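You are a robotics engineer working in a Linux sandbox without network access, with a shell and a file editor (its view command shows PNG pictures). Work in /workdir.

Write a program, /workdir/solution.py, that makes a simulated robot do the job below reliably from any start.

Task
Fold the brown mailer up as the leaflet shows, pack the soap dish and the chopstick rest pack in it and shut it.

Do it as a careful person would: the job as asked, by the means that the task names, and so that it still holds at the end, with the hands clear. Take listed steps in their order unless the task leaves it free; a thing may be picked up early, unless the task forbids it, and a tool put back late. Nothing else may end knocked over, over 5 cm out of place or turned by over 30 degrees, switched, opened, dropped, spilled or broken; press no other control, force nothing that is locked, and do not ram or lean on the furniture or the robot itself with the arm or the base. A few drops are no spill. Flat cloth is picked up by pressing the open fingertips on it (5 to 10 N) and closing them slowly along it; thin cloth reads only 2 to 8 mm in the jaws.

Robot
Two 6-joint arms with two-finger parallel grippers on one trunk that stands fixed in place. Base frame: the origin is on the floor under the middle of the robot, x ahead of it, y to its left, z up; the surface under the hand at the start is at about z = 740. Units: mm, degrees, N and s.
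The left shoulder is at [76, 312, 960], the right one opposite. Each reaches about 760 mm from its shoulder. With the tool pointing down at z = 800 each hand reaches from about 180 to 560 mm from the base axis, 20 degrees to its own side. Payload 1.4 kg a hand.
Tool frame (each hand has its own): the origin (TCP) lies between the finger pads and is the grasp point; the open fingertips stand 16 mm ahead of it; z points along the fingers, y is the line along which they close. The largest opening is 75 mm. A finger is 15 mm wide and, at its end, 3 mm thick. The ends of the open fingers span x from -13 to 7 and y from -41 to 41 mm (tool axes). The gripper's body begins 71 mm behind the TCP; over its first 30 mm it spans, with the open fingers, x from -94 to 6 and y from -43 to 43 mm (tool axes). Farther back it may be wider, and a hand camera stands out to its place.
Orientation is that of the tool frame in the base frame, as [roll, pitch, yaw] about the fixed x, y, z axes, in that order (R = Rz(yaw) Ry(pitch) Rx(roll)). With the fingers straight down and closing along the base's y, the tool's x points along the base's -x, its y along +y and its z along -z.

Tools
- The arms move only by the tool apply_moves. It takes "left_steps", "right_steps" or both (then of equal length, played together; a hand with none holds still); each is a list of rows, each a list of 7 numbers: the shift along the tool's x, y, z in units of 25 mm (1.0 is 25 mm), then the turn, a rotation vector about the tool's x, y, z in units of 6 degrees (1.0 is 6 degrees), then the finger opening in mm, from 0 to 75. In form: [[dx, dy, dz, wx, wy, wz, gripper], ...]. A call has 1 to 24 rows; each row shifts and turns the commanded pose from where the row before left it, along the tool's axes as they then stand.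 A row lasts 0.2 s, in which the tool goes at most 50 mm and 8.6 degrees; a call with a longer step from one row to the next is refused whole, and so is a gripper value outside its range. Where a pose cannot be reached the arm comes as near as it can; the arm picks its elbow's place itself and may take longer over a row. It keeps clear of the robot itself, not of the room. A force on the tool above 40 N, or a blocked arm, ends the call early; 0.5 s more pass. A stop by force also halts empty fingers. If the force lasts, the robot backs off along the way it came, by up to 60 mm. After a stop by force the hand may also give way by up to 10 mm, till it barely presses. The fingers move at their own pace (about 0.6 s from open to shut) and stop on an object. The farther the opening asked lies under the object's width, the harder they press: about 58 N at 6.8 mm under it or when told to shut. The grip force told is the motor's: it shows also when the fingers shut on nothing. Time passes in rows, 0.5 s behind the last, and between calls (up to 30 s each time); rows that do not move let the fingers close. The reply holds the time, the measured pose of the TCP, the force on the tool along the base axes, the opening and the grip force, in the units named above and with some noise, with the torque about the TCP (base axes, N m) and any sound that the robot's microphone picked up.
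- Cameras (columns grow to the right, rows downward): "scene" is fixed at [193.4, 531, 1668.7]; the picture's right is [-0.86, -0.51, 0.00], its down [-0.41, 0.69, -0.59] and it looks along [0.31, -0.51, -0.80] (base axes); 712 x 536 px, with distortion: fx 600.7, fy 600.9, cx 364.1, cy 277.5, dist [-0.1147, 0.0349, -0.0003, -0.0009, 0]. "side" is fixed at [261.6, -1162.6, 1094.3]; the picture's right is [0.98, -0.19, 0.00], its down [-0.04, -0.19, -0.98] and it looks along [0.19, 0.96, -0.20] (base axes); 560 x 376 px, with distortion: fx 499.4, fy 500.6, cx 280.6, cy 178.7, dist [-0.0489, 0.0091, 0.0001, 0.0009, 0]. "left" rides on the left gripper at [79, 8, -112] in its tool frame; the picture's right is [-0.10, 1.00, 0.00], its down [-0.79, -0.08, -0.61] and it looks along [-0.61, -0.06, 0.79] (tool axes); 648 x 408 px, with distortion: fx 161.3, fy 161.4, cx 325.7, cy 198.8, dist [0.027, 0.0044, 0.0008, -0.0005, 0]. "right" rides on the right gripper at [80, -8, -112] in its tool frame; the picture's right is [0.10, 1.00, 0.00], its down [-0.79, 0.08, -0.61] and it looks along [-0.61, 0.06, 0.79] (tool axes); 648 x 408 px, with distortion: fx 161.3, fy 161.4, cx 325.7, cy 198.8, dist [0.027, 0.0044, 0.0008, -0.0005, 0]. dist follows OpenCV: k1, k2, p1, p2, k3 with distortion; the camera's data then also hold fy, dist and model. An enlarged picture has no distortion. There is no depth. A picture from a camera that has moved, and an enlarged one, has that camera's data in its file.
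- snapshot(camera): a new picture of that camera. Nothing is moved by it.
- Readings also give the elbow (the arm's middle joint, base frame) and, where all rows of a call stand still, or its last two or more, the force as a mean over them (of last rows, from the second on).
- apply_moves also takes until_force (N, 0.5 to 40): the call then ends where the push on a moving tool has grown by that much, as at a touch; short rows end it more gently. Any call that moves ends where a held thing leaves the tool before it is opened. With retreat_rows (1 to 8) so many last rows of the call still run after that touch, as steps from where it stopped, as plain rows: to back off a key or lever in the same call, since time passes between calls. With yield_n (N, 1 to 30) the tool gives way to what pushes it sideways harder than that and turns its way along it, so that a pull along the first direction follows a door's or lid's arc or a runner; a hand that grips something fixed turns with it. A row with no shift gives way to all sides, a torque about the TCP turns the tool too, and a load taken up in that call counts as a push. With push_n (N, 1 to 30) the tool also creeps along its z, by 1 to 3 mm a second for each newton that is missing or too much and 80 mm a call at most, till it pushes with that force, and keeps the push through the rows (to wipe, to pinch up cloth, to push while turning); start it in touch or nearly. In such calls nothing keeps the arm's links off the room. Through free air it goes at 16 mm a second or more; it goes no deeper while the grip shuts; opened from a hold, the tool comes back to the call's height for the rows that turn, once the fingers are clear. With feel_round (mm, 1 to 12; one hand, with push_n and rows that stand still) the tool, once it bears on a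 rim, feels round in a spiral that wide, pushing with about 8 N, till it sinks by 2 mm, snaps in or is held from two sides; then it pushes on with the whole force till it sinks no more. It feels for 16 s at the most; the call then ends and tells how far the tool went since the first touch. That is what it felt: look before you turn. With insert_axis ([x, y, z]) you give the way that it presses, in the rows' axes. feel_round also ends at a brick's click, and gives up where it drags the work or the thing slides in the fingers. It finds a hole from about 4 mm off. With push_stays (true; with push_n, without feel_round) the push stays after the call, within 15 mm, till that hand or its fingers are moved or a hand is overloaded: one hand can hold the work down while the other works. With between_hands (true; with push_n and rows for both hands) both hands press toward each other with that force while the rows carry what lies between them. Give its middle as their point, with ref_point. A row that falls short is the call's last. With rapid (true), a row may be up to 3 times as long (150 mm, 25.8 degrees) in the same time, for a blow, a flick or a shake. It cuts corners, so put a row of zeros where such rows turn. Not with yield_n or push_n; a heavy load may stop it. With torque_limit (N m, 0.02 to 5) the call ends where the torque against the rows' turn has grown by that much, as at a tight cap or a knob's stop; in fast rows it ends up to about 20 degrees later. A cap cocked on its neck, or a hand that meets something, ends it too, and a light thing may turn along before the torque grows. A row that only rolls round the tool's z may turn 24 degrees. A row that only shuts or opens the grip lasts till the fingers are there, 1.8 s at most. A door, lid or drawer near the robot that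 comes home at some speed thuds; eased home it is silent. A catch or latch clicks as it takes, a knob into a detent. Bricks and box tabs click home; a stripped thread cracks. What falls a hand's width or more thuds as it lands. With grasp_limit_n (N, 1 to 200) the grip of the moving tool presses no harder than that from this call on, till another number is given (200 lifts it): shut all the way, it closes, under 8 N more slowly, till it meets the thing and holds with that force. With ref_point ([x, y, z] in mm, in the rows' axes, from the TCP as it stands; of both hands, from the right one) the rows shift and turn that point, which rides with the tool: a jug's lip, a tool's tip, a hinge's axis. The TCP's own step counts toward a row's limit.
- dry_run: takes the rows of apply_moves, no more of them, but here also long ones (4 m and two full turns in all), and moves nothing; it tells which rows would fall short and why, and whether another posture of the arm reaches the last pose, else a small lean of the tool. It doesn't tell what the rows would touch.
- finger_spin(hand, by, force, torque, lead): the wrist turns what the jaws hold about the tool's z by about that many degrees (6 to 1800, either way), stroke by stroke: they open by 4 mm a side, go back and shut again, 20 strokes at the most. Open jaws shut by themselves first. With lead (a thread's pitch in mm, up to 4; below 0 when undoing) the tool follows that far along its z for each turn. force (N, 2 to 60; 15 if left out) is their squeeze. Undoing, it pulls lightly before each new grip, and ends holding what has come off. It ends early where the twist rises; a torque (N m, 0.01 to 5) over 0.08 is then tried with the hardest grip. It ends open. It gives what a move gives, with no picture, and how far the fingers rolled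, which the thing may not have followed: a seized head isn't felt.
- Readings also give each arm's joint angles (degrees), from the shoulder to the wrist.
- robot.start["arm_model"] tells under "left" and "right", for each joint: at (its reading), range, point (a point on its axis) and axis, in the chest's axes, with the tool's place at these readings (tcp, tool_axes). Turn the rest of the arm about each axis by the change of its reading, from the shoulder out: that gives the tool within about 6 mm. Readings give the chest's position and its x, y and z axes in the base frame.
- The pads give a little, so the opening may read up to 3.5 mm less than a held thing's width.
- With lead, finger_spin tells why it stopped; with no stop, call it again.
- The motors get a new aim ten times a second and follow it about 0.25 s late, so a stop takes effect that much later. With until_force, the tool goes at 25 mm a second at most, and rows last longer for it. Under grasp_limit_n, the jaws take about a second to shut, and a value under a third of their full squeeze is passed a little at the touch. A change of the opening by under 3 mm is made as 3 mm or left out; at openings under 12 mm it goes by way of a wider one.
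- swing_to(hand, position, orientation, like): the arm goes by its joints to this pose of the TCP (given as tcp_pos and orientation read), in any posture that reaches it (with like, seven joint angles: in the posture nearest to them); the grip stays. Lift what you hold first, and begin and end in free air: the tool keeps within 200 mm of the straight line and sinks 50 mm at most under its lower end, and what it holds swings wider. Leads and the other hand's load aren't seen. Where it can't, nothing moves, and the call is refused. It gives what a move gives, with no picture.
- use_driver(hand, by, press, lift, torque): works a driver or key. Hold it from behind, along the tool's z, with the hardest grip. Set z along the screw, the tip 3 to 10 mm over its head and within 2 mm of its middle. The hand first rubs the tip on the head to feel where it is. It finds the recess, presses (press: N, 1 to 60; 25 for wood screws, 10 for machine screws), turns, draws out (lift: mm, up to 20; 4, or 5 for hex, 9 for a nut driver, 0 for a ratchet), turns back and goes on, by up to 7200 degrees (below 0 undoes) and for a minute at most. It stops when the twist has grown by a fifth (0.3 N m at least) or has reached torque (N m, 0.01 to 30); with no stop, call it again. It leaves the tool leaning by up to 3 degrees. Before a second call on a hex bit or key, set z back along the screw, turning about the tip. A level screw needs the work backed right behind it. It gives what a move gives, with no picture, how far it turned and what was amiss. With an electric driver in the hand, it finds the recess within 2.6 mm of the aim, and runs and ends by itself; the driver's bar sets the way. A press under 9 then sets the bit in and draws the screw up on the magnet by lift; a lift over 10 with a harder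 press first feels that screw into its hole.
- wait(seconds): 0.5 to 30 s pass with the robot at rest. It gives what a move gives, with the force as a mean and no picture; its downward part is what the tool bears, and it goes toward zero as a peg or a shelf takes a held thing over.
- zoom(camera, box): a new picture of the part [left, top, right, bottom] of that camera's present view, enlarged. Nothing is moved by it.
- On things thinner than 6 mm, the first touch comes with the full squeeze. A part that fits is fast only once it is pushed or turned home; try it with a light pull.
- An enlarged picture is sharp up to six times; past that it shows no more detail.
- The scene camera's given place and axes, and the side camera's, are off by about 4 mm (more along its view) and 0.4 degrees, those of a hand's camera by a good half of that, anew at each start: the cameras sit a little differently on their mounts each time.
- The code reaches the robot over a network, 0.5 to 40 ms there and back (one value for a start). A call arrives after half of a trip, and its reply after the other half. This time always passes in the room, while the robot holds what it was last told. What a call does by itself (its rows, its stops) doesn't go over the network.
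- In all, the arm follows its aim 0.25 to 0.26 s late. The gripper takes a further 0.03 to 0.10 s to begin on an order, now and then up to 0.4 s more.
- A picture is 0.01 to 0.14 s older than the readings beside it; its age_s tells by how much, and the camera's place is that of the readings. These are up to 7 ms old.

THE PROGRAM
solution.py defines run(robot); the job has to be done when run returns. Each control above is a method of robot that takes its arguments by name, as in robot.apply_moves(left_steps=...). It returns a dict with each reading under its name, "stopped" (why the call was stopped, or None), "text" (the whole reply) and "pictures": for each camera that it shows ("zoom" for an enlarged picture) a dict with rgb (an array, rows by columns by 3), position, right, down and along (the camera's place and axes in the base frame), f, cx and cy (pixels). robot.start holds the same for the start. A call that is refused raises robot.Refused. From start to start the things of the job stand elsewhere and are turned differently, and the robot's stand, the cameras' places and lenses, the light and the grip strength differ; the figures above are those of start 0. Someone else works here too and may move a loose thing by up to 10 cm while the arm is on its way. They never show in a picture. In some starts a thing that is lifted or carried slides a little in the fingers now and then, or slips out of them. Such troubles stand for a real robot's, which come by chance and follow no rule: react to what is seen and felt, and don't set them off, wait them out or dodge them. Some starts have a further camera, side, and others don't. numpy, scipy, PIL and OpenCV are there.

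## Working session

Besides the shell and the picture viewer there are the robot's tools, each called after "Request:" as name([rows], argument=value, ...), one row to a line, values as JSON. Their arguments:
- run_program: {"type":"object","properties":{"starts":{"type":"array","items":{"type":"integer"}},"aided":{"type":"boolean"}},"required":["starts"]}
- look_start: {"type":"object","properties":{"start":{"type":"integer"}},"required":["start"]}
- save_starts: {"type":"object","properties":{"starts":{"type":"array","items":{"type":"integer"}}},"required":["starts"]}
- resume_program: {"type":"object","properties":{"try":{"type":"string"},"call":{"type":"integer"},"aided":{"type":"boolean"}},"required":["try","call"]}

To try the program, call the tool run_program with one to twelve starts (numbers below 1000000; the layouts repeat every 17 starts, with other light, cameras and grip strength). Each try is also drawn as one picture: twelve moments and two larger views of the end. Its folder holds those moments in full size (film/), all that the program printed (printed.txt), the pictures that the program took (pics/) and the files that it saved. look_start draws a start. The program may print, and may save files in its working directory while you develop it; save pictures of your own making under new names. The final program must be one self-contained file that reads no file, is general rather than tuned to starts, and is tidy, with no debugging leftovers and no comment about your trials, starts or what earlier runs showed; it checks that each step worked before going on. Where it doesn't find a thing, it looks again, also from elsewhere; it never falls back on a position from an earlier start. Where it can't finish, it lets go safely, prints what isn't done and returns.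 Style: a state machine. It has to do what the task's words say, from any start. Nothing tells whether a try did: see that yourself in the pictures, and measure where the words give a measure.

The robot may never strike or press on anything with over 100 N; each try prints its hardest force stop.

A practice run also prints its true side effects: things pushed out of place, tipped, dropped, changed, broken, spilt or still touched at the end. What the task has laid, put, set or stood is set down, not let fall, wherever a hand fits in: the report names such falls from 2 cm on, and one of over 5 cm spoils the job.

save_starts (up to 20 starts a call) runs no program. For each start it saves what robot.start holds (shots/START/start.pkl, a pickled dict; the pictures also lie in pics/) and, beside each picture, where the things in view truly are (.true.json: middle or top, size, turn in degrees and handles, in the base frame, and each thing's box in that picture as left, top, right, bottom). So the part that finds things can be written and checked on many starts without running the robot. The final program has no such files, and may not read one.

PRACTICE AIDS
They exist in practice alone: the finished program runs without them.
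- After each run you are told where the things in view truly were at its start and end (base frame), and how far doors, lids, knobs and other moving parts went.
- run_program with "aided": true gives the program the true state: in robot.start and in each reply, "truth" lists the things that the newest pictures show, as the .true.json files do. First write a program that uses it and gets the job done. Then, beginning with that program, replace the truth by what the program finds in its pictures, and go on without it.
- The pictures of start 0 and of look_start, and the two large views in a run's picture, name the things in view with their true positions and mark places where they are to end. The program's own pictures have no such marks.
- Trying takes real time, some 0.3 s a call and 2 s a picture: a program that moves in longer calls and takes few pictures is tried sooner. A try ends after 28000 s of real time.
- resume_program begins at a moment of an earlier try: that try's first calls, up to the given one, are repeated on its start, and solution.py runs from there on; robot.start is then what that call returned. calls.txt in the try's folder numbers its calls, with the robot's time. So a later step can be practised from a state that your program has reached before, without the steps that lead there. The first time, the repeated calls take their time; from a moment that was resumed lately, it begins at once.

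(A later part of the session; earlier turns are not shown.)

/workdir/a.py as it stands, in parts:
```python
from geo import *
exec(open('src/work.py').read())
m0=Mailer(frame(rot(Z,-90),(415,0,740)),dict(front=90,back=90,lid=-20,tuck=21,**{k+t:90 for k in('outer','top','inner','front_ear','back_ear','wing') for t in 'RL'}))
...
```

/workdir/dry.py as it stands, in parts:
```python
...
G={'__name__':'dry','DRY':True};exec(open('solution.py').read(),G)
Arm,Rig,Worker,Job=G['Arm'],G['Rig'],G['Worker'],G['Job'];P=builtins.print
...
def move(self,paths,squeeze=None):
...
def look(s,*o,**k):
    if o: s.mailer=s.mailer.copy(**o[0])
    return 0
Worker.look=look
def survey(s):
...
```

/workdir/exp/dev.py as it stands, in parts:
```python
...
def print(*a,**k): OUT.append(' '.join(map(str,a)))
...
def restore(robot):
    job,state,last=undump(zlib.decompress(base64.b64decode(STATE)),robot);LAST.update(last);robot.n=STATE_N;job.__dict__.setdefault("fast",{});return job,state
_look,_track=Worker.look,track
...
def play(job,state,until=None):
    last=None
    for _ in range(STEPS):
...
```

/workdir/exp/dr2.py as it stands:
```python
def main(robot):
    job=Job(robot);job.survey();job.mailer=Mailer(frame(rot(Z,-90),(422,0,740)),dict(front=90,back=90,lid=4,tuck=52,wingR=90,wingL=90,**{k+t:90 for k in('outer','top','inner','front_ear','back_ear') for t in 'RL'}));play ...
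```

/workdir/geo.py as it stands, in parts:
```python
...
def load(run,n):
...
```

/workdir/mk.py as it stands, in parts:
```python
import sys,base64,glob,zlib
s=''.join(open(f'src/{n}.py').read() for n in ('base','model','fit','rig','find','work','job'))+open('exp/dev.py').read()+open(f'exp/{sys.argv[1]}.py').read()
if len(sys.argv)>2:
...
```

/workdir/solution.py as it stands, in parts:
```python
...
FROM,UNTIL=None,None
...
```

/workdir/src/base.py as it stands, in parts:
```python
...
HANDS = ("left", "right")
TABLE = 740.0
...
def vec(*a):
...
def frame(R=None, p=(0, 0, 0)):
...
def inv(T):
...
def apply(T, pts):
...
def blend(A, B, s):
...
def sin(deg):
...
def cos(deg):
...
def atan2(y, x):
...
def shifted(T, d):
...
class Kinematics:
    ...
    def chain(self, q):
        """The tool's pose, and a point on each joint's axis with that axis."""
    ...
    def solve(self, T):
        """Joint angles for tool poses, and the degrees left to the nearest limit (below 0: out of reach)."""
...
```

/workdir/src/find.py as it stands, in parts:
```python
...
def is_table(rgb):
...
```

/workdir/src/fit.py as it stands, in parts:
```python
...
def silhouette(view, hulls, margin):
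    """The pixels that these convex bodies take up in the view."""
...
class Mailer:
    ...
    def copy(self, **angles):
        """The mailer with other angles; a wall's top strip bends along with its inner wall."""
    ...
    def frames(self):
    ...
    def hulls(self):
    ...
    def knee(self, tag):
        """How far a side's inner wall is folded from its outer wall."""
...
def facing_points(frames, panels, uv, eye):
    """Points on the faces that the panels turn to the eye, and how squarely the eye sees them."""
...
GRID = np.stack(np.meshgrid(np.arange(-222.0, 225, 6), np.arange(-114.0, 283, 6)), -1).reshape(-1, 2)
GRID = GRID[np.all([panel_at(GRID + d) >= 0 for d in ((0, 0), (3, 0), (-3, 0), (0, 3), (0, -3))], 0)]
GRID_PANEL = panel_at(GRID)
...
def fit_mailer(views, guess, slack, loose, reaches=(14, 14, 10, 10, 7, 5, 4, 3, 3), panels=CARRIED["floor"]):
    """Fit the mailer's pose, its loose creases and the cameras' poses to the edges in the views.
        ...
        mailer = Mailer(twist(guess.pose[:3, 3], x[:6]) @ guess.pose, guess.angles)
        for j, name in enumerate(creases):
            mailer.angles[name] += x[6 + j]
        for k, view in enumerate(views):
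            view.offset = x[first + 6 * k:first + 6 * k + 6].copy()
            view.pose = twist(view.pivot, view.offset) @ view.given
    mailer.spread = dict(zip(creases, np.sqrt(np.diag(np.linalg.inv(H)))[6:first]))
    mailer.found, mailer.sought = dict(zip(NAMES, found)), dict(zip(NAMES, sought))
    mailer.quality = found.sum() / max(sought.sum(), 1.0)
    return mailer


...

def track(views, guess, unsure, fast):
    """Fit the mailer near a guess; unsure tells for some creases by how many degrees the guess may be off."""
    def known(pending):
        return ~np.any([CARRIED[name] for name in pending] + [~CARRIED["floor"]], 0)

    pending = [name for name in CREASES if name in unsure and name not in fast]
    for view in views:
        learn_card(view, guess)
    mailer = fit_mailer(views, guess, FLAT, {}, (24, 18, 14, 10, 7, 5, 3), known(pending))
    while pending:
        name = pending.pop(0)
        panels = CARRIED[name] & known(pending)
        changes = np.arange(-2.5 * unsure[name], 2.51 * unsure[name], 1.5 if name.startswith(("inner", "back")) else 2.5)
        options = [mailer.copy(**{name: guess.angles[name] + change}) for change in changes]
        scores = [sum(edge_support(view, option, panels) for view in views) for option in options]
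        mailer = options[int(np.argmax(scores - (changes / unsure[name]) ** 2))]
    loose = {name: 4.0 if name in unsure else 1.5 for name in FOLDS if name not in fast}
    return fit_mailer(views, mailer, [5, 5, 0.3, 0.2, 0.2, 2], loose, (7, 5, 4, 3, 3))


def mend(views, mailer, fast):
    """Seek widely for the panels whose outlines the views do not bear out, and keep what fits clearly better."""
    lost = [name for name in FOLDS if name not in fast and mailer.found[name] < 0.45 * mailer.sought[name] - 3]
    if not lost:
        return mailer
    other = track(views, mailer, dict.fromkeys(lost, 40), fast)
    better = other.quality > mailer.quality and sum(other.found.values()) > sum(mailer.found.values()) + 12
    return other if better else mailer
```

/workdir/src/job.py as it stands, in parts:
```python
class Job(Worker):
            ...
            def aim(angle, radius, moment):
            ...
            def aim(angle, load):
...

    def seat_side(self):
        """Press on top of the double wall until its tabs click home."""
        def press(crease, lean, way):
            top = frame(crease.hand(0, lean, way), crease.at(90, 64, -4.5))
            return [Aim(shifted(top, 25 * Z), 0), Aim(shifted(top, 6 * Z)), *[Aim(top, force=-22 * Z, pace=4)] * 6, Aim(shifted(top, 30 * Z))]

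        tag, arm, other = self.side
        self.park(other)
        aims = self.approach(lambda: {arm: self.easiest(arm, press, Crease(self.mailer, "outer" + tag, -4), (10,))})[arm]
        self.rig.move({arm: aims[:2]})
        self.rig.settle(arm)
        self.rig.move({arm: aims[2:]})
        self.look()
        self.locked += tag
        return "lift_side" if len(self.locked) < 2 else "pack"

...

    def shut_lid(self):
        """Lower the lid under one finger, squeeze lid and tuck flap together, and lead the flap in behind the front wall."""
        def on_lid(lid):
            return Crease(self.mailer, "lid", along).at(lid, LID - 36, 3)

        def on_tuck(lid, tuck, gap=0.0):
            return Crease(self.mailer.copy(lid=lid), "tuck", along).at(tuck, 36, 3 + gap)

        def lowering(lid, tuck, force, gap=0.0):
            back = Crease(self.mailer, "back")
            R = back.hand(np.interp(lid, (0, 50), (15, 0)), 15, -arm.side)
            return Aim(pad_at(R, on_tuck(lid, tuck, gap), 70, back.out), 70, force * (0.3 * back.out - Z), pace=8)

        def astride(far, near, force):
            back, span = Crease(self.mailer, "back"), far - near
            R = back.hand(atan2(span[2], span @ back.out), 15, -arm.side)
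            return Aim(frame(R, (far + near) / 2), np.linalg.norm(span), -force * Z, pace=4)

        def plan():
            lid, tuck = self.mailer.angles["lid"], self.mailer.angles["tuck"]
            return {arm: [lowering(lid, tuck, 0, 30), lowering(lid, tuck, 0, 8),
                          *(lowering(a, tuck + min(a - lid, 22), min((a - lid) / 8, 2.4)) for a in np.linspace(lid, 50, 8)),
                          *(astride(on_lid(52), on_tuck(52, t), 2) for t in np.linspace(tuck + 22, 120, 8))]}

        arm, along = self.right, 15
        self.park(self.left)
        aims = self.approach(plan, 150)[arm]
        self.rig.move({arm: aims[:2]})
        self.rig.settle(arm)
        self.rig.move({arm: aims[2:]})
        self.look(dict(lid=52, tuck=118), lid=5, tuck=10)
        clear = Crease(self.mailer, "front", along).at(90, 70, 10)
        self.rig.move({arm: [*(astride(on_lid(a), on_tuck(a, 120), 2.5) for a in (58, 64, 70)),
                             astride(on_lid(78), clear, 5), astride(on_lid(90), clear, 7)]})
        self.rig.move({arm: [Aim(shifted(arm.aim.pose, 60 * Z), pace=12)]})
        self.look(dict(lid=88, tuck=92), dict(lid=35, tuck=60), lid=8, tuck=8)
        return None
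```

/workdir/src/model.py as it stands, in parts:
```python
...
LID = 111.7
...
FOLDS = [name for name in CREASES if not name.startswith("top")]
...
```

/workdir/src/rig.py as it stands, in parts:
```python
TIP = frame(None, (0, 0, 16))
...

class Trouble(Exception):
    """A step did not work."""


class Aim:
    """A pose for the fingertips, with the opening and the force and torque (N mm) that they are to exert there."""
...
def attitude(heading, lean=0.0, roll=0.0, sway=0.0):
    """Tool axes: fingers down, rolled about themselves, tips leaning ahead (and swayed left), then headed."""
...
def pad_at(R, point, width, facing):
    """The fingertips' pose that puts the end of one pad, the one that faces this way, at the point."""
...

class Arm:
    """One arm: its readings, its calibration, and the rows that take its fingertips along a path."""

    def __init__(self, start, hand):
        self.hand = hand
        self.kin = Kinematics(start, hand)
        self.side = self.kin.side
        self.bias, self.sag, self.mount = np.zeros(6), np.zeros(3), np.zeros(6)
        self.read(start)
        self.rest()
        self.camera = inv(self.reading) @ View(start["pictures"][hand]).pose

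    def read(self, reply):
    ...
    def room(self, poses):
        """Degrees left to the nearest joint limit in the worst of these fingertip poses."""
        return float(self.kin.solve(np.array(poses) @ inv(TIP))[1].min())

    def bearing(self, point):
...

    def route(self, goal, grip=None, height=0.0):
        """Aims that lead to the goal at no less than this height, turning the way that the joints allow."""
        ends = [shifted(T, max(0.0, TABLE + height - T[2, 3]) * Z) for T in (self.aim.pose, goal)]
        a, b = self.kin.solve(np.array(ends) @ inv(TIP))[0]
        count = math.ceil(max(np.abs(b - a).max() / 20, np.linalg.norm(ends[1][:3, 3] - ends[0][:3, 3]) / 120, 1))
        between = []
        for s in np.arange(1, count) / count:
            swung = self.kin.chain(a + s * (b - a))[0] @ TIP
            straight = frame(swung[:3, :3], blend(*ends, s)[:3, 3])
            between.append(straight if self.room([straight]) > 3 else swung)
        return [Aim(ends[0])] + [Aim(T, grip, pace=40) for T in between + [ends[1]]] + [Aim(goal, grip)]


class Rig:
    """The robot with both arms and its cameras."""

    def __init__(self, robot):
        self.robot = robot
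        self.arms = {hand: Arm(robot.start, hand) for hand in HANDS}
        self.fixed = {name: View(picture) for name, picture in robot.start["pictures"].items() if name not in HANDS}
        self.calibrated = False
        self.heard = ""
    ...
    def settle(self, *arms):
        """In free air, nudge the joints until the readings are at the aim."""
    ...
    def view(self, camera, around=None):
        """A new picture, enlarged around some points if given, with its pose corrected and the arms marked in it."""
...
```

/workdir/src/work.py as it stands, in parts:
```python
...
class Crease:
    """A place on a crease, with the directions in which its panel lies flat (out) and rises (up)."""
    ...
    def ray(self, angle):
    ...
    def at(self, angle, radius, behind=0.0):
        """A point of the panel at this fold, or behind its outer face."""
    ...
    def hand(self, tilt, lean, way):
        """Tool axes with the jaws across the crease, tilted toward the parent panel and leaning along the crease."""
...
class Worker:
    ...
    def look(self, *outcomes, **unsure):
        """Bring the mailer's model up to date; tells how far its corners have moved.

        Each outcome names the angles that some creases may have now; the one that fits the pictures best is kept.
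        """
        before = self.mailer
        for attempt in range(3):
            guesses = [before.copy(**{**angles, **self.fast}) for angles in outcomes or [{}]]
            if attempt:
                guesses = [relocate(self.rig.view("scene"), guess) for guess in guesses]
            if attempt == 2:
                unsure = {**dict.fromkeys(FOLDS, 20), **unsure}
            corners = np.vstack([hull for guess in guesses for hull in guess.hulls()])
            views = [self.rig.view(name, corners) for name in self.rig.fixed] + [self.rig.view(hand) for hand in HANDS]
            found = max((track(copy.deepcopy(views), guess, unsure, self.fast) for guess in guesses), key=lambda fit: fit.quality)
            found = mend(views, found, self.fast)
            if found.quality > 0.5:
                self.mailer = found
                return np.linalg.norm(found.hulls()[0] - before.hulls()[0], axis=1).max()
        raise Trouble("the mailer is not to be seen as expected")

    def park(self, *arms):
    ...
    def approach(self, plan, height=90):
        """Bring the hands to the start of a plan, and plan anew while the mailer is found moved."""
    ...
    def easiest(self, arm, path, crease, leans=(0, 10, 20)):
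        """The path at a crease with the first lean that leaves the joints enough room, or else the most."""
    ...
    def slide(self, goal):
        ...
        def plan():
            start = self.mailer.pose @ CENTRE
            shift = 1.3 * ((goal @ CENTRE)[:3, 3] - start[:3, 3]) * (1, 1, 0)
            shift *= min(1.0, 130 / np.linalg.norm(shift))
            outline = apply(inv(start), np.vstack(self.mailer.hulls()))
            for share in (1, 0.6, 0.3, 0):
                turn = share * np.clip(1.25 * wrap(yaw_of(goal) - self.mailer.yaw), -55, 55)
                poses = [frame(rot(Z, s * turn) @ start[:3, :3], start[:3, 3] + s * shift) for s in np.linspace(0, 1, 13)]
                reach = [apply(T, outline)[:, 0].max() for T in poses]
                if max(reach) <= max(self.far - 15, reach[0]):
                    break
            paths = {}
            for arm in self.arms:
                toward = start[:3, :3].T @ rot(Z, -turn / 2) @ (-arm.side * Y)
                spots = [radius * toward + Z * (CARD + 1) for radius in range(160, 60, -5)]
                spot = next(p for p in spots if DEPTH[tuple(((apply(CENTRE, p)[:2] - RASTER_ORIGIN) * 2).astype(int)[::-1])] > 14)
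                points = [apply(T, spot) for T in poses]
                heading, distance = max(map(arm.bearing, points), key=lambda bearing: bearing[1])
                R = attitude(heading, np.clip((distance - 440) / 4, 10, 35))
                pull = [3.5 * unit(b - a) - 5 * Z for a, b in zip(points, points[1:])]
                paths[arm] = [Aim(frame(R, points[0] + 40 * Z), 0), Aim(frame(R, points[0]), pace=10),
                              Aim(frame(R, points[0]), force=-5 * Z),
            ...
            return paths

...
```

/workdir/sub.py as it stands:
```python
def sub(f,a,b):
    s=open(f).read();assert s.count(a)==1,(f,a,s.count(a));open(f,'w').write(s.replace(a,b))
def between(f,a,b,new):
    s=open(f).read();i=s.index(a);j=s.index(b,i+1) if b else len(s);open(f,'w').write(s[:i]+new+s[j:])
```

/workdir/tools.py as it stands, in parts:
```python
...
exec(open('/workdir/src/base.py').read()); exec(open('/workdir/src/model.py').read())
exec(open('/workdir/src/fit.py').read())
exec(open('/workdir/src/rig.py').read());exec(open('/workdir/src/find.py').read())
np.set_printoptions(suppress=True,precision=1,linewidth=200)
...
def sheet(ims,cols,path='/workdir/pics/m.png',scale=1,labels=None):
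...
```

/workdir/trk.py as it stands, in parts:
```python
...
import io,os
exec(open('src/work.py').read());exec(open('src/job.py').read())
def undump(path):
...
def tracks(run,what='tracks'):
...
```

```bash
cd /workdir && ./p
```

```text
runs/058_start12
== fold_tuck cp722 t0
[735] q.80 box 421,-11,-93 lid=4 tuck=51
== shut_lid cp735 t767
[740] q.79 box 421,-11,-93 lid=1
 749 e[1 1 2]F[2 2 2]w70 lid=10 tuck=59
 752 e[2 0 2]F[1 1 3]w70 lid=18 tuck=69
 755 e[0 0 1]F[2 1 3]w70 lid=29 tuck=74
 758 e[2 -1 2]F[0 1 3]w70 lid=37
 761 e[-1 0 -0]F[-0 0 2]w70 lid=48
 764 e[-2 -0 0]F[4 3 1]w60 lid=54 tuck=72
 767 e[-10 -1 -2]F[0 1 2]w50 lid=60 tuck=79
 770 e[-10 -3 -5]F[-0 1 1]w42 lid=65 tuck=76
[774] q.45.68 box 434,-12,-91 BAD tuck:143/76
 777 e[-11 -3 -7]F[1 2 1]w42 lid=72 tuck=71
 780 e[-9 -4 -8]F[-2 -1 2]w42 lid=78
 783 e[-7 -5 -7]F[0 -0 0]w50 tuck=60
 786 e[-4 -4 -7]F[-1 -2 1]w50 lid=84 tuck=53
 789 e[-1 -4 3]F[-2 -3 6]w47 lid=86 tuck=44
 792 e[-1 -3 6]F[-2 -2 10]w47 tuck=42
 795 e[4 -1 -1]F[-2 -0 -1]w47 lid=62
 798 e[4 0 4]F[1 -1 -1]w47 lid=54
[802] q.61.70.75 box 448,-13,-87
== None cp802 t800
```

```bash
cd /workdir && cat > at.py <<'E'
#!/usr/bin/env python3
"""at.py run cols scale [x0,y0,x1,y1] n n n ... : pictures by my call numbers"""
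import sys,glob,pickle,cv2
from tools import sheet
a=sys.argv[1:];d=sorted(glob.glob('runs/*'))[-1] if a[0]=='last' else glob.glob(f'runs/{a[0]}*')[0]
calls=[n for n,name,*_ in pickle.load(open(d+'/log.pkl','rb')) if name in('zoom','snapshot')]
F=dict(zip(calls,sorted(glob.glob(d+'/pics/*.png'),key=lambda f:int(f.split('/')[-1].split('_')[0]))[-len(calls):]))
box=None;ims=[];L=[]
for x in a[3:]:
    if ',' in x: box=eval(x);continue
    i=cv2.imread(F[int(x)])[...,::-1];ims.append(i[box[1]:box[3],box[0]:box[2]] if box else i);L.append(x)
sheet(ims,int(a[1]),scale=float(a[2]),labels=L)
E
chmod +x at.py; ./at.py last 4 1 250,130,490,370 761 764 767 770 240,150,480,390 760 763 766 769
```

```text
(no output)
```

View /workdir/pics/m.png

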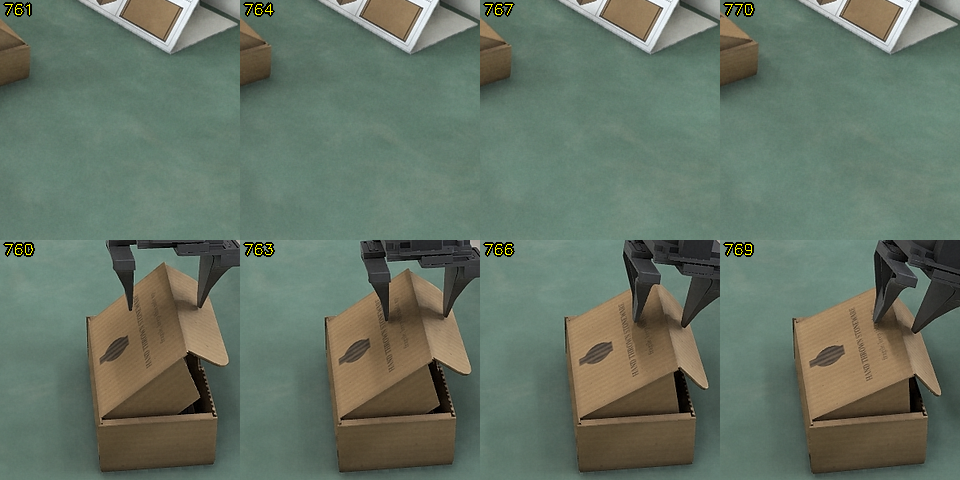

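```bash
cd /workdir
python3 - <<'E'
from sub import *
between('src/job.py','    def shut_lid(self)',None,'''    def shut_lid(self):
        """With one finger on the tuck flap, lower the lid and lead the flap in behind the front wall; the other finger follows up."""
        def on_tuck(lid, tuck, gap=0.0):
            return Crease(self.mailer.copy(lid=lid), "tuck").at(tuck, 36, 3 + gap)

        def leading(lid, tuck, gap=0.0):
            back, fold = Crease(self.mailer, "back"), Crease(self.mailer.copy(lid=lid), "tuck")
            push = min(3.6 * (tuck - rest["tuck"]), 180) / 36
            drag = (min(7 * (lid - rest["lid"]), 170) - push * (36 + LID * cos(tuck))) / (LID * sin(tuck))
            R = back.hand(np.interp(lid + tuck, (60, 120, 170), (20, 10, 32)), 18, -pusher.side)
            width = np.interp(tuck, (80, 115), (70, 52))
            return Aim(pad_at(R, on_tuck(lid, tuck, gap), width, back.out), width, push * fold.ray(tuck + 90) + drag * fold.ray(tuck), pace=6)

        def following(lid, near, force):
            back, far = Crease(self.mailer, "back"), Crease(self.mailer, "lid").at(lid, LID - 42, 3)
            R = back.hand(atan2((far - near)[2], (far - near) @ back.out), 18, -pusher.side)
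            return Aim(frame(R, (far + near) / 2), np.linalg.norm(far - near), force, pace=4)

        def plan():
            rest.update(self.mailer.angles)
            lid, tuck = rest["lid"], rest["tuck"]
            return {holder: self.press_side(holder, "L", 14, -32),
                    pusher: [leading(lid, tuck, 26), leading(lid, tuck, 8),
                             *(leading(a, tuck + min(a - lid, 22)) for a in np.linspace(lid, 46, 8)),
                             *(leading(48, t) for t in np.linspace(tuck + 26, 118, 10))]}

        holder, pusher, rest = self.left, self.right, {}
        paths = self.approach(plan, 150)
        self.rig.move({arm: path[:2] for arm, path in paths.items()})
        self.rig.settle(*self.arms)
        self.rig.move({arm: path[2:] for arm, path in paths.items()})
        self.look(dict(lid=48, tuck=116), dict(lid=50, tuck=70), lid=5, tuck=8)
        clear, down = Crease(self.mailer, "front").at(90, 70, 10), [leading(a, 118) for a in (54, 60, 65, 69)]
        self.rig.move({pusher: [*down, following(71, on_tuck(69, 114), down[-1].force), following(78, clear, -4 * Z), following(90, clear, -7 * Z)]})
        self.rig.move({pusher: [Aim(shifted(pusher.aim.pose, 60 * Z), pace=12)], holder: paths[holder][1::-1]})
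        self.look(dict(lid=88, tuck=92), dict(lid=45, tuck=50), lid=8, tuck=8)
        return None
''')
between('src/job.py','    def seat_side(self)','        self.look()\n        self.locked','''    def press_side(self, arm, tag, force, tilt):
        """A path on which closed fingers press on top of a double side wall."""
        def path(crease, lean, way):
            top = frame(crease.hand(tilt, lean, way), crease.at(90, 64, -4.5))
            return [Aim(shifted(top, -25 * top[:3, 2]), 0), Aim(shifted(top, 6 * Z)), *[Aim(top, force=-force * Z, pace=4)] * 6]

        return self.easiest(arm, path, Crease(self.mailer, "outer" + tag, -4), (10,))

    def seat_side(self):
        """Press the double wall down until its tabs are home."""
        tag, arm, other = self.side
        self.park(other)
        aims = self.approach(lambda: {arm: self.press_side(arm, tag, 22, 0)})[arm]
        self.rig.move({arm: aims[:2]})
        self.rig.settle(arm)
        self.rig.move({arm: aims[2:] + aims[:1]})
''')
sub('src/fit.py','''    mailer.quality = found.sum() / max(sought.sum(), 1.0)
''','''    mailer.quality, mailer.support = found.sum() / max(sought.sum(), 1.0), found.sum() - 0.5 * sought.sum()
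''')
sub('src/fit.py','''    better = other.quality > mailer.quality and sum(other.found.values()) > sum(mailer.found.values()) + 12
''','''    better = other.support > mailer.support + 12 and sum(other.found.values()) > sum(mailer.found.values()) + 12
''')
sub('src/work.py','fit: fit.quality','fit: fit.support')
E
FROM=shut_lid python3 mk.py dr2 && PANEL="front back outerR wingL" python3 dry.py; TRACE=shut_lid:4 python3 mk.py all 058 735
```

```text
dry done 19 s
```

Request:
resume_program(try="058_start12", call=735, aided=true)

```text
start 12: the program ran to its end; ended at 790 s after 38 calls; force stops 1, the hardest at 42 N; side effects: post box lid is still touched; post box left dust is still touched; picture: runs/059_start12/film.png
truly, at the start (base frame, mm): brown mailer middle [384.0, -7.0, 741.0], turned -128.0 degrees; soap dish middle [530.0, 313.0, 749.0], turned 112.0 degrees; brown mailer inside top [387.0, -9.0, 743.0], turned -128.0 degrees; chopstick rest pack middle [433.0, -319.0, 748.0], turned 134.0 degrees; brown mailer right back ear middle [379.0, -155.0, 741.0], turned to 0.0 degrees (shut 90.0, open 0.0); brown mailer right outer wall middle [306.0, -109.0, 741.0], turned to -0.0 degrees (shut 90.0, open 0.0); brown mailer right wall top middle [285.0, -135.0, 741.0], turned to 0.0 degrees (shut 90.0, open 0.0); brown mailer right inner wall middle [265.0, -161.0, 741.0], turned to 0.0 degrees (shut 90.0, open 0.0); brown mailer right lid wing middle [456.0, -200.0, 741.0], turned to 0.0 degrees (shut 90.0, open 0.0); brown mailer back wall middle [453.0, -60.0, 741.0], turned to -0.0 degrees (shut 90.0, open 0.0); brown mailer right front ear middle [242.0, -50.0, 741.0], turned to -0.0 degrees (shut 90.0, open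 0.0); brown mailer lid middle [521.0, -113.0, 741.0], turned to -0.0 degrees (shut 90.0, open 0.0); brown mailer front wall middle [315.0, 46.0, 741.0], turned to 0.0 degrees (shut 90.0, open 0.0); brown mailer tuck flap middle [587.0, -163.0, 741.0], turned to -0.0 degrees (shut 90.0, open 0.0); brown mailer left back ear middle [526.0, 36.0, 741.0], turned to 0.0 degrees (shut 90.0, open 0.0); brown mailer left lid wing middle [589.0, -27.0, 741.0], turned to 0.0 degrees (shut 90.0, open 0.0)
truly, at the end (base frame, mm): brown mailer middle [430.0, -3.0, 741.0], turned -95.0 degrees; soap dish middle [433.0, 31.0, 752.0], turned 175.0 degrees; brown mailer inside top [434.0, -3.0, 743.0], turned -95.0 degrees; chopstick rest pack middle [433.0, -35.0, 751.0], turned 177.0 degrees; brown mailer left lid wing middle [436.0, 81.0, 823.0], turned to 98.0 degrees (shut 90.0, open 0.0); brown mailer left wall top middle [438.0, 92.0, 802.0], turned to 87.8 degrees (shut 90.0, open 0.0); brown mailer tuck flap middle [376.0, 2.0, 873.0], turned to 46.0 degrees (shut 90.0, open 0.0); brown mailer lid middle [444.0, -4.0, 839.0], turned to 47.2 degrees (shut 90.0, open 0.0); brown mailer left inner wall middle [438.0, 88.0, 772.0], turned to 91.5 degrees (shut 90.0, open 0.0); brown mailer left outer wall middle [438.0, 95.0, 772.0], turned to 89.6 degrees (shut 90.0, open 0.0); brown mailer front wall middle [373.0, 2.0, 771.0], turned to 91.0 degrees (shut 90.0, open 0.0); brown mailer right lid wing middle [421.0, -89.0, 823.0], turned to 92.0 degrees (shut 90.0, open 0.0); brown mailer right wall top middle [422.0, -98.0, 801.0], turned to 92.7 degrees (shut 90.0, open 0.0); brown mailer back wall middle [486.0, -8.0, 772.0], turned to 91.3 degrees (shut 90.0, open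 0.0); brown mailer right inner wall middle [422.0, -94.0, 772.0], turned to 86.6 degrees (shut 90.0, open 0.0); brown mailer right front ear middle [390.0, -95.0, 770.0], turned to 89.6 degrees (shut 90.0, open 0.0)
truly, parts that move: brown mailer right back ear turns from 90 (shut) to 0 (open) degrees: 0 at the start, 0 to 0 on the way, 0 at the end; brown mailer right outer wall turns from 90 (shut) to 0 (open) degrees: -0 at the start, -0 to 89.6 on the way, 89.6 at the end; brown mailer right wall top turns from 90 (shut) to 0 (open) degrees: 0 at the start, 0 to 92.7 on the way, 92.7 at the end; brown mailer right inner wall turns from 90 (shut) to 0 (open) degrees: 0 at the start, 0 to 86.6 on the way, 86.6 at the end; brown mailer right lid wing turns from 90 (shut) to 0 (open) degrees: 0 at the start, 0 to 92 on the way, 92 at the end; brown mailer back wall turns from 90 (shut) to 0 (open) degrees: -0 at the start, -0 to 91.3 on the way, 91.3 at the end; brown mailer right front ear turns from 90 (shut) to 0 (open) degrees: -0 at the start, -0 to 89.6 on the way, 89.6 at the end; brown mailer lid turns from 90 (shut) to 0 (open) degrees: -0 at the start, -17.3 to 55.3 on the way, 47.2 at the end
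real 41 EXC Trouble('stopped in row 1 (right hand): the force on the tool passed its limit at 42 N (the read
```

```bash
cd /workdir && ./p
```

```text
runs/059_start12
== shut_lid cp735 t0
[740] q.57.70 box 421,-11,-93 lid=-4 tuck=45 BAD lid:89/-4 wingR:141/92 tuck:86/45
 743 e[-2 -0 -0]F[4 3 2]w67 lid=-2
 752 e[6 2 12]F[3 2 2]w67 lid=4
 758 e[31 4 44]F[0 -1 9]w68 lid=6
 761 e[16 4 17]F[2 1 2]w67 lid=31
 764 e[18 5 21]F[2 0 3]w67 lid=45
 767 e[24 5 31]F[0 -3 9]w67 lid=55
 770 e[21 14 38]F[-3 -2 9]w67 wingL=101
 ! 773 stopped in row 1 (right hand): the force on the tool passed its limit at 42 N
EXC Trouble('stopped in row 1 (right hand): the force on the tool passed its limit at 42 N (the readings are from after the stop); the commanded pose is n [('play', 1711), ('shut_lid', 1625), ('settle', 762), ('send2', 1732), ('send', 1721), ('send', 731)]
```

```bash
cd /workdir && python3 - <<'E'
from sub import *
sub('src/fit.py','''    return fit_mailer(views, mailer, [5, 5, 0.3, 0.2, 0.2, 2], loose, (7, 5, 4, 3, 3))
''','''    mailer = fit_mailer(views, mailer, [5, 5, 0.3, 0.2, 0.2, 2], loose, (7, 5, 4, 3, 3))
    mailer.support += sum(filling(view, mailer) for view in views if view.name not in HANDS)
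    return mailer
''')
sub('src/fit.py','''def track(views''','''def filling(view, mailer):
    """By how many square centimetres card outweighs table within the mailer's silhouette."""
    inside = silhouette(view, mailer.hulls(), 0) & ~view.covered
    scale = np.linalg.norm((mailer.pose - view.pose)[:3, 3]) / view.f[0] / 10
    return np.sum(view.card[inside] - is_table(view.rgb[inside])) * scale ** 2


def track(views''')
between('src/fit.py','def mend(',None,'''def mend(views, mailer, fast):
    """Seek widely for the panels whose outlines the views do not bear out, and keep what fits clearly better."""
    for doubt in (8, 40):
        lost = [name for name in FOLDS if name not in fast and mailer.found[name] < 0.45 * mailer.sought[name] - 3]
        if lost:
            other = track(views, mailer, dict.fromkeys(lost, doubt), fast)
            if other.support > mailer.support + 12 and sum(other.found.values()) > sum(mailer.found.values()) + 12:
                mailer = other
    return mailer
''')
E
cat > tt.py <<'E'
"""re-run recorded looks offline: tt.py run[:lo-hi] ..."""
from trk import *
def errs(f,A):
    E={k:f.angles[k]-A[k] if not k.startswith('inner') else f.knee(k[-1])-A[k]-A.get('top'+k[-1],0) for k in FOLDS if k in A}
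    return {k:round(e) for k,e in E.items() if abs(e)>8}
N=0
for arg in sys.argv[1:]:
  run,_,rng=arg.partition(':');lo,hi=map(int,rng.split('-')) if rng else (0,9999);G={}
  for t in tracks(run): G.setdefault(t[0],[]).append(t)
  for n,ts in G.items():
    if not lo<=n<=hi: continue
    _,views,g,unsure,f0,A,box=ts[0];fast={k+t:90 for t in 'RL' for k in('outer','top','inner','front_ear','back_ear') if g.angles['outer'+t]==90==g.angles['back_ear'+t]}
    V=views();fs=[track(copy.deepcopy(V),t[2],unsure,fast) for t in ts];f=max(fs,key=lambda f:f.support);g=mend(V,f,fast);N+=1
    if errs(f,A) or errs(g,A): print(run,n,[round(x.support) for x in fs],errs(f,A),'->',errs(g,A),f'{f.quality:.2f} {g.quality:.2f} {g.support:.0f}')
print(N,'looks')
E
python3 tt.py 059 058 057 054 053:0-520 047:400-460
```

```text
059 740 [400, 453] {'tuck': 10} -> {} 0.61 0.79 695
058 774 [341, 637] {'tuck': 68} -> {'tuck': 74} 0.65 0.70 707
054 541 [755, 652] {'innerL': -13} -> {'innerL': -13} 0.80 0.80 755
054 546 [768] {'innerL': -11} -> {'innerL': -11} 0.79 0.79 768
053 443 [1034, 922] {'innerR': 9} -> {'back_earR': 85, 'innerR': 9} 0.80 0.81 1053
053 449 [1009] {'back_earR': 8, 'innerR': 9} -> {'back_earR': 8, 'innerR': 9} 0.77 0.77 1009
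053 507 [477] {'back_earL': 77, 'innerL': -16} -> {} 0.57 0.82 761
053 512 [714] {'innerL': -16} -> {} 0.76 0.86 830
047 415 [920] {'outerR': 40, 'innerR': 71} -> {'outerR': 40, 'innerR': 71} 0.76 0.76 920
047 421 [946] {'outerR': 24, 'innerR': 76} -> {} 0.71 0.81 1074
047 452 [975] {'outerR': 27, 'innerR': 76} -> {'outerR': 27, 'innerR': 76} 0.73 0.73 975
39 looks
```

```bash
cd /workdir && python3 - <<'E'
from sub import *
between('src/rig.py','    def route(self','class Rig:','''    def route(self, goal, grip=None, height=0.0):
        """Aims that lead to the goal over the obstacles, at no less than this height, turning the way that the joints allow."""
        best, width = (-np.inf, None), max(self.aim.grip, grip or 0)
        for level in TABLE + height + np.arange(0, 181, 30):
            ends = [shifted(T, max(0.0, level - T[2, 3]) * Z) for T in (self.aim.pose, goal)]
            a, b = self.kin.solve(np.array(ends) @ inv(TIP))[0]
            count = math.ceil(max(np.abs(b - a).max() / 11, np.linalg.norm(ends[1][:3, 3] - ends[0][:3, 3]) / 40, 1))
            poses = []
            for s in np.arange(1, count) / count:
                swung = self.kin.chain(a + s * (b - a))[0] @ TIP
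                straight = frame(swung[:3, :3], blend(*ends, s)[:3, 3])
                poses.append(straight if self.room([straight]) > 3 else swung)
            poses = [ends[0], *poses, ends[1]]
            score = min(*(clearance(T, width, self.obstacles) for T in poses), 12) + 100 * min(self.room(poses[1:]), 1)
            best = max(best, (score, poses), key=lambda option: option[0])
            if score == 112:
                break
        return [Aim(best[1][0]), *(Aim(T, grip, pace=40) for T in best[1][1:]), Aim(goal, grip)]


''')
sub('src/rig.py','''        """Degrees left to the nearest joint limit in the worst of these fingertip poses."""
        return float(self.kin.solve(np.array(poses) @ inv(TIP))[1].min())
''','''        """Degrees left to the nearest joint limit, or to the robot's base plate, in the worst of these fingertip poses."""
        poses = np.array(poses)
        x, _, z, _ = np.moveaxis(poses @ np.c_[BULGES[:, :3], np.ones(len(BULGES))].T, 1, 0)
        gaps = np.hypot(np.maximum(x - PLATE[0], 0), np.maximum(z - PLATE[1], 0)) - BULGES[:, 3]
        return float(min(self.kin.solve(poses @ inv(TIP))[1].min(), (gaps.min() - 15) / 3))
''')
sub('src/rig.py','''

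class Trouble''','''PLATE = (160, 845)                                    # the front and the top of the robot's base plate
BULGES = vec((86, 0, -136, 18), (-44, 0, -210, 50))   # balls round the hand's camera and the wrist


class Trouble''')
sub('src/rig.py','''class Arm:''','''def clearance(pose, width, points):
    """Roughly how far the nearest of these points lies outside a hand."""
    x, y, z = apply(inv(pose), points).T
    depths, half = (0, 16, 58, 78, 112, 113), width / 2
    body = np.max([z, -260 - z, x - 7, -x - np.interp(-z, depths, (6, 13, 46, 94, 94, 77)),
                   np.abs(y) - np.interp(-z, depths, (half + 3, half + 7, half + 21, max(half + 27, 45), 45, 33))], 0)
    camera = np.linalg.norm([x - x.clip(0, 86), y, z + 136], axis=0) - 20
    return np.minimum(body, camera).min(initial=99)


class Arm:''')
sub('src/rig.py','''        self.read(start)
''','''        self.obstacles = np.zeros((0, 3))
        self.read(start)
''')
sub('src/work.py','''                self.mailer = found
''','''                self.mailer = found
                self.left.obstacles = self.right.obstacles = facing_points(found.frames(), GRID_PANEL, GRID, views[0].pivot)[0]
''')
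sub('src/work.py','''                R = attitude(heading, np.clip((distance - 440) / 4, 10, 35))
''','''                R = max((attitude(heading, lean) for lean in (np.clip((distance - 440) / 4, 10, 35), 10, 0, -10, -20)),
                        key=lambda axes: min(arm.room([frame(axes, p) for p in points]), 10))
''')
sub('exp/dev.py','job.__dict__.setdefault("fast",{});','job.__dict__.setdefault("fast",{});[a.__dict__.setdefault("obstacles",facing_points(job.mailer.frames(),GRID_PANEL,GRID,Z*2000)[0]) for a in job.arms];')
sub('dry.py','''    return 0
Worker''','''    s.left.obstacles=s.right.obstacles=G['facing_points'](s.mailer.frames(),G['GRID_PANEL'],G['GRID'],G['Z']*2000)[0]
    return 0
Worker''')
sub('exp/dr2.py',';play(',';job.look();play(')
E
python3 -c "
from geo import *
q=vec(0,30,90,60,90,0);T,P,A=L.kin.chain(q);print(apply(inv(T@TIP),P[3:]),L.kin.wrist)"
FROM=shut_lid python3 mk.py dr2 && PANEL="front back outerR wingL" python3 dry.py
cat > exp/dr3.py <<'E'
def main(robot):
    job=Job(robot);play(job,'survey',UNTIL)
E
UNTIL=turn_box python3 mk.py dr3; AT=355,40,180 python3 dry.py | cut -c1-150; TRACE=shut_lid:4 python3 mk.py all 058 735
```

```text
[[ -44.    -0.1 -256.2]
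 [ -83.5    0.  -182.2]
 [ -44.1   -0.  -146.9]] [ -44.    -0.1 -166.2]
dry done 20 s
slab(25.0, 'cam', 'slab', 'left') lever:1202<lift_edges:1342
dry done 98 s
```

Request:
resume_program(try="058_start12", call=735, aided=true)

```text
start 12: the program ran to its end; ended at 798 s after 67 calls; force stops 0; side effects: none; picture: runs/060_start12/film.png
truly, at the start (base frame, mm): brown mailer middle [384.0, -7.0, 741.0], turned -128.0 degrees; soap dish middle [530.0, 313.0, 749.0], turned 112.0 degrees; brown mailer inside top [387.0, -9.0, 743.0], turned -128.0 degrees; chopstick rest pack middle [433.0, -319.0, 748.0], turned 134.0 degrees; brown mailer right back ear middle [379.0, -155.0, 741.0], turned to 0.0 degrees (shut 90.0, open 0.0); brown mailer right outer wall middle [306.0, -109.0, 741.0], turned to -0.0 degrees (shut 90.0, open 0.0); brown mailer right wall top middle [285.0, -135.0, 741.0], turned to 0.0 degrees (shut 90.0, open 0.0); brown mailer right inner wall middle [265.0, -161.0, 741.0], turned to 0.0 degrees (shut 90.0, open 0.0); brown mailer right lid wing middle [456.0, -200.0, 741.0], turned to 0.0 degrees (shut 90.0, open 0.0); brown mailer back wall middle [453.0, -60.0, 741.0], turned to -0.0 degrees (shut 90.0, open 0.0); brown mailer right front ear middle [242.0, -50.0, 741.0], turned to -0.0 degrees (shut 90.0, open 0.0); brown mailer lid middle [521.0, -113.0, 741.0], turned to -0.0 degrees (shut 90.0, open 0.0); brown mailer front wall middle [315.0, 46.0, 741.0], turned to 0.0 degrees (shut 90.0, open 0.0); brown mailer tuck flap middle [587.0, -163.0, 741.0], turned to -0.0 degrees (shut 90.0, open 0.0); brown mailer left back ear middle [526.0, 36.0, 741.0], turned to 0.0 degrees (shut 90.0, open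 0.0); brown mailer left lid wing middle [589.0, -27.0, 741.0], turned to 0.0 degrees (shut 90.0, open 0.0)
truly, at the end (base frame, mm): brown mailer middle [423.0, -11.0, 741.0], turned -92.0 degrees; soap dish middle [424.0, 22.0, 752.0], turned 177.0 degrees; brown mailer inside top [427.0, -12.0, 743.0], turned -92.0 degrees; chopstick rest pack middle [426.0, -44.0, 751.0], turned 180.0 degrees; brown mailer left wall top middle [427.0, 84.0, 802.0], turned to 88.0 degrees (shut 90.0, open 0.0); brown mailer left lid wing middle [427.0, 75.0, 777.0], turned to 91.8 degrees (shut 90.0, open 0.0); brown mailer left outer wall middle [427.0, 87.0, 772.0], turned to 89.6 degrees (shut 90.0, open 0.0); brown mailer left inner wall middle [427.0, 80.0, 772.0], turned to 91.4 degrees (shut 90.0, open 0.0); brown mailer lid middle [424.0, -12.0, 799.0], turned to 91.4 degrees (shut 90.0, open 0.0); brown mailer front wall middle [365.0, -9.0, 771.0], turned to 89.4 degrees (shut 90.0, open 0.0); brown mailer tuck flap middle [369.0, -9.0, 770.0], turned to 88.2 degrees (shut 90.0, open 0.0); brown mailer right wall top middle [420.0, -107.0, 801.0], turned to 92.7 degrees (shut 90.0, open 0.0); brown mailer right lid wing middle [421.0, -98.0, 777.0], turned to 92.0 degrees (shut 90.0, open 0.0); brown mailer right front ear middle [387.0, -105.0, 770.0], turned to 89.6 degrees (shut 90.0, open 0.0); brown mailer right inner wall middle [420.0, -103.0, 772.0], turned to 86.6 degrees (shut 90.0, open 0.0); brown mailer back wall middle [480.0, -14.0, 772.0], turned to 91.0 degrees (shut 90.0, open 0.0)
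truly, parts that move: brown mailer right back ear turns from 90 (shut) to 0 (open) degrees: 0 at the start, 0 to 0 on the way, 0 at the end; brown mailer right outer wall turns from 90 (shut) to 0 (open) degrees: -0 at the start, -0 to 89.6 on the way, 89.6 at the end; brown mailer right wall top turns from 90 (shut) to 0 (open) degrees: 0 at the start, 0 to 92.7 on the way, 92.7 at the end; brown mailer right inner wall turns from 90 (shut) to 0 (open) degrees: 0 at the start, 0 to 86.6 on the way, 86.6 at the end; brown mailer right lid wing turns from 90 (shut) to 0 (open) degrees: 0 at the start, 0 to 92 on the way, 92 at the end; brown mailer back wall turns from 90 (shut) to 0 (open) degrees: -0 at the start, -0 to 91.3 on the way, 91 at the end; brown mailer right front ear turns from 90 (shut) to 0 (open) degrees: -0 at the start, -0 to 89.6 on the way, 89.6 at the end; brown mailer lid turns from 90 (shut) to 0 (open) degrees: -0 at the start, -0 to 91.4 on the way, 91.4 at the end
real 74 == None cp802 t798
```

```bash
cd /workdir && ./p
```

```text
runs/060_start12
== shut_lid cp735 t0
 749 e[2 0 4]F[3 1 -0]w70 lid=9 tuck=55
 752 e[1 0 3]F[2 1 2]w70 lid=18 tuck=62
 755 e[1 0 3]F[1 0 2]w70 lid=25 tuck=70
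 758 e[1 0 2]F[0 1 3]w70 lid=34 tuck=73
 761 e[2 0 3]F[1 2 2]w70 lid=41
 764 e[-1 -0 2]F[2 3 3]w70 lid=51
 767 e[-4 -1 -1]F[-0 1 3]w61 lid=54 tuck=85
 770 e[-7 -1 -6]F[-3 1 2]w52 lid=58 tuck=100
 773 e[-8 -1 -6]F[-2 3 2]w52 tuck=103
[777] q.76.71 box 422,-11,-93
 780 e[-6 -1 -5]F[-4 0 2]w52 lid=68 tuck=106
 783 e[-4 -1 -4]F[-4 -0 2]w52 lid=76
 786 e[6 -4 -0]F[-3 -3 0]w56 lid=74 tuck=101
 789 e[7 -3 -2]F[-1 -1 2]w54 lid=83 tuck=96
 792 e[7 -3 -1]F[-2 -1 4]w53 lid=91 tuck=88
[802] q.79.54.79.79 box 423,-11,-92
== None cp802 t798
```

```bash
cd /workdir
cp -r src src_060; ./at.py last 2 0.6 799 800
```

```text
(no output)
```

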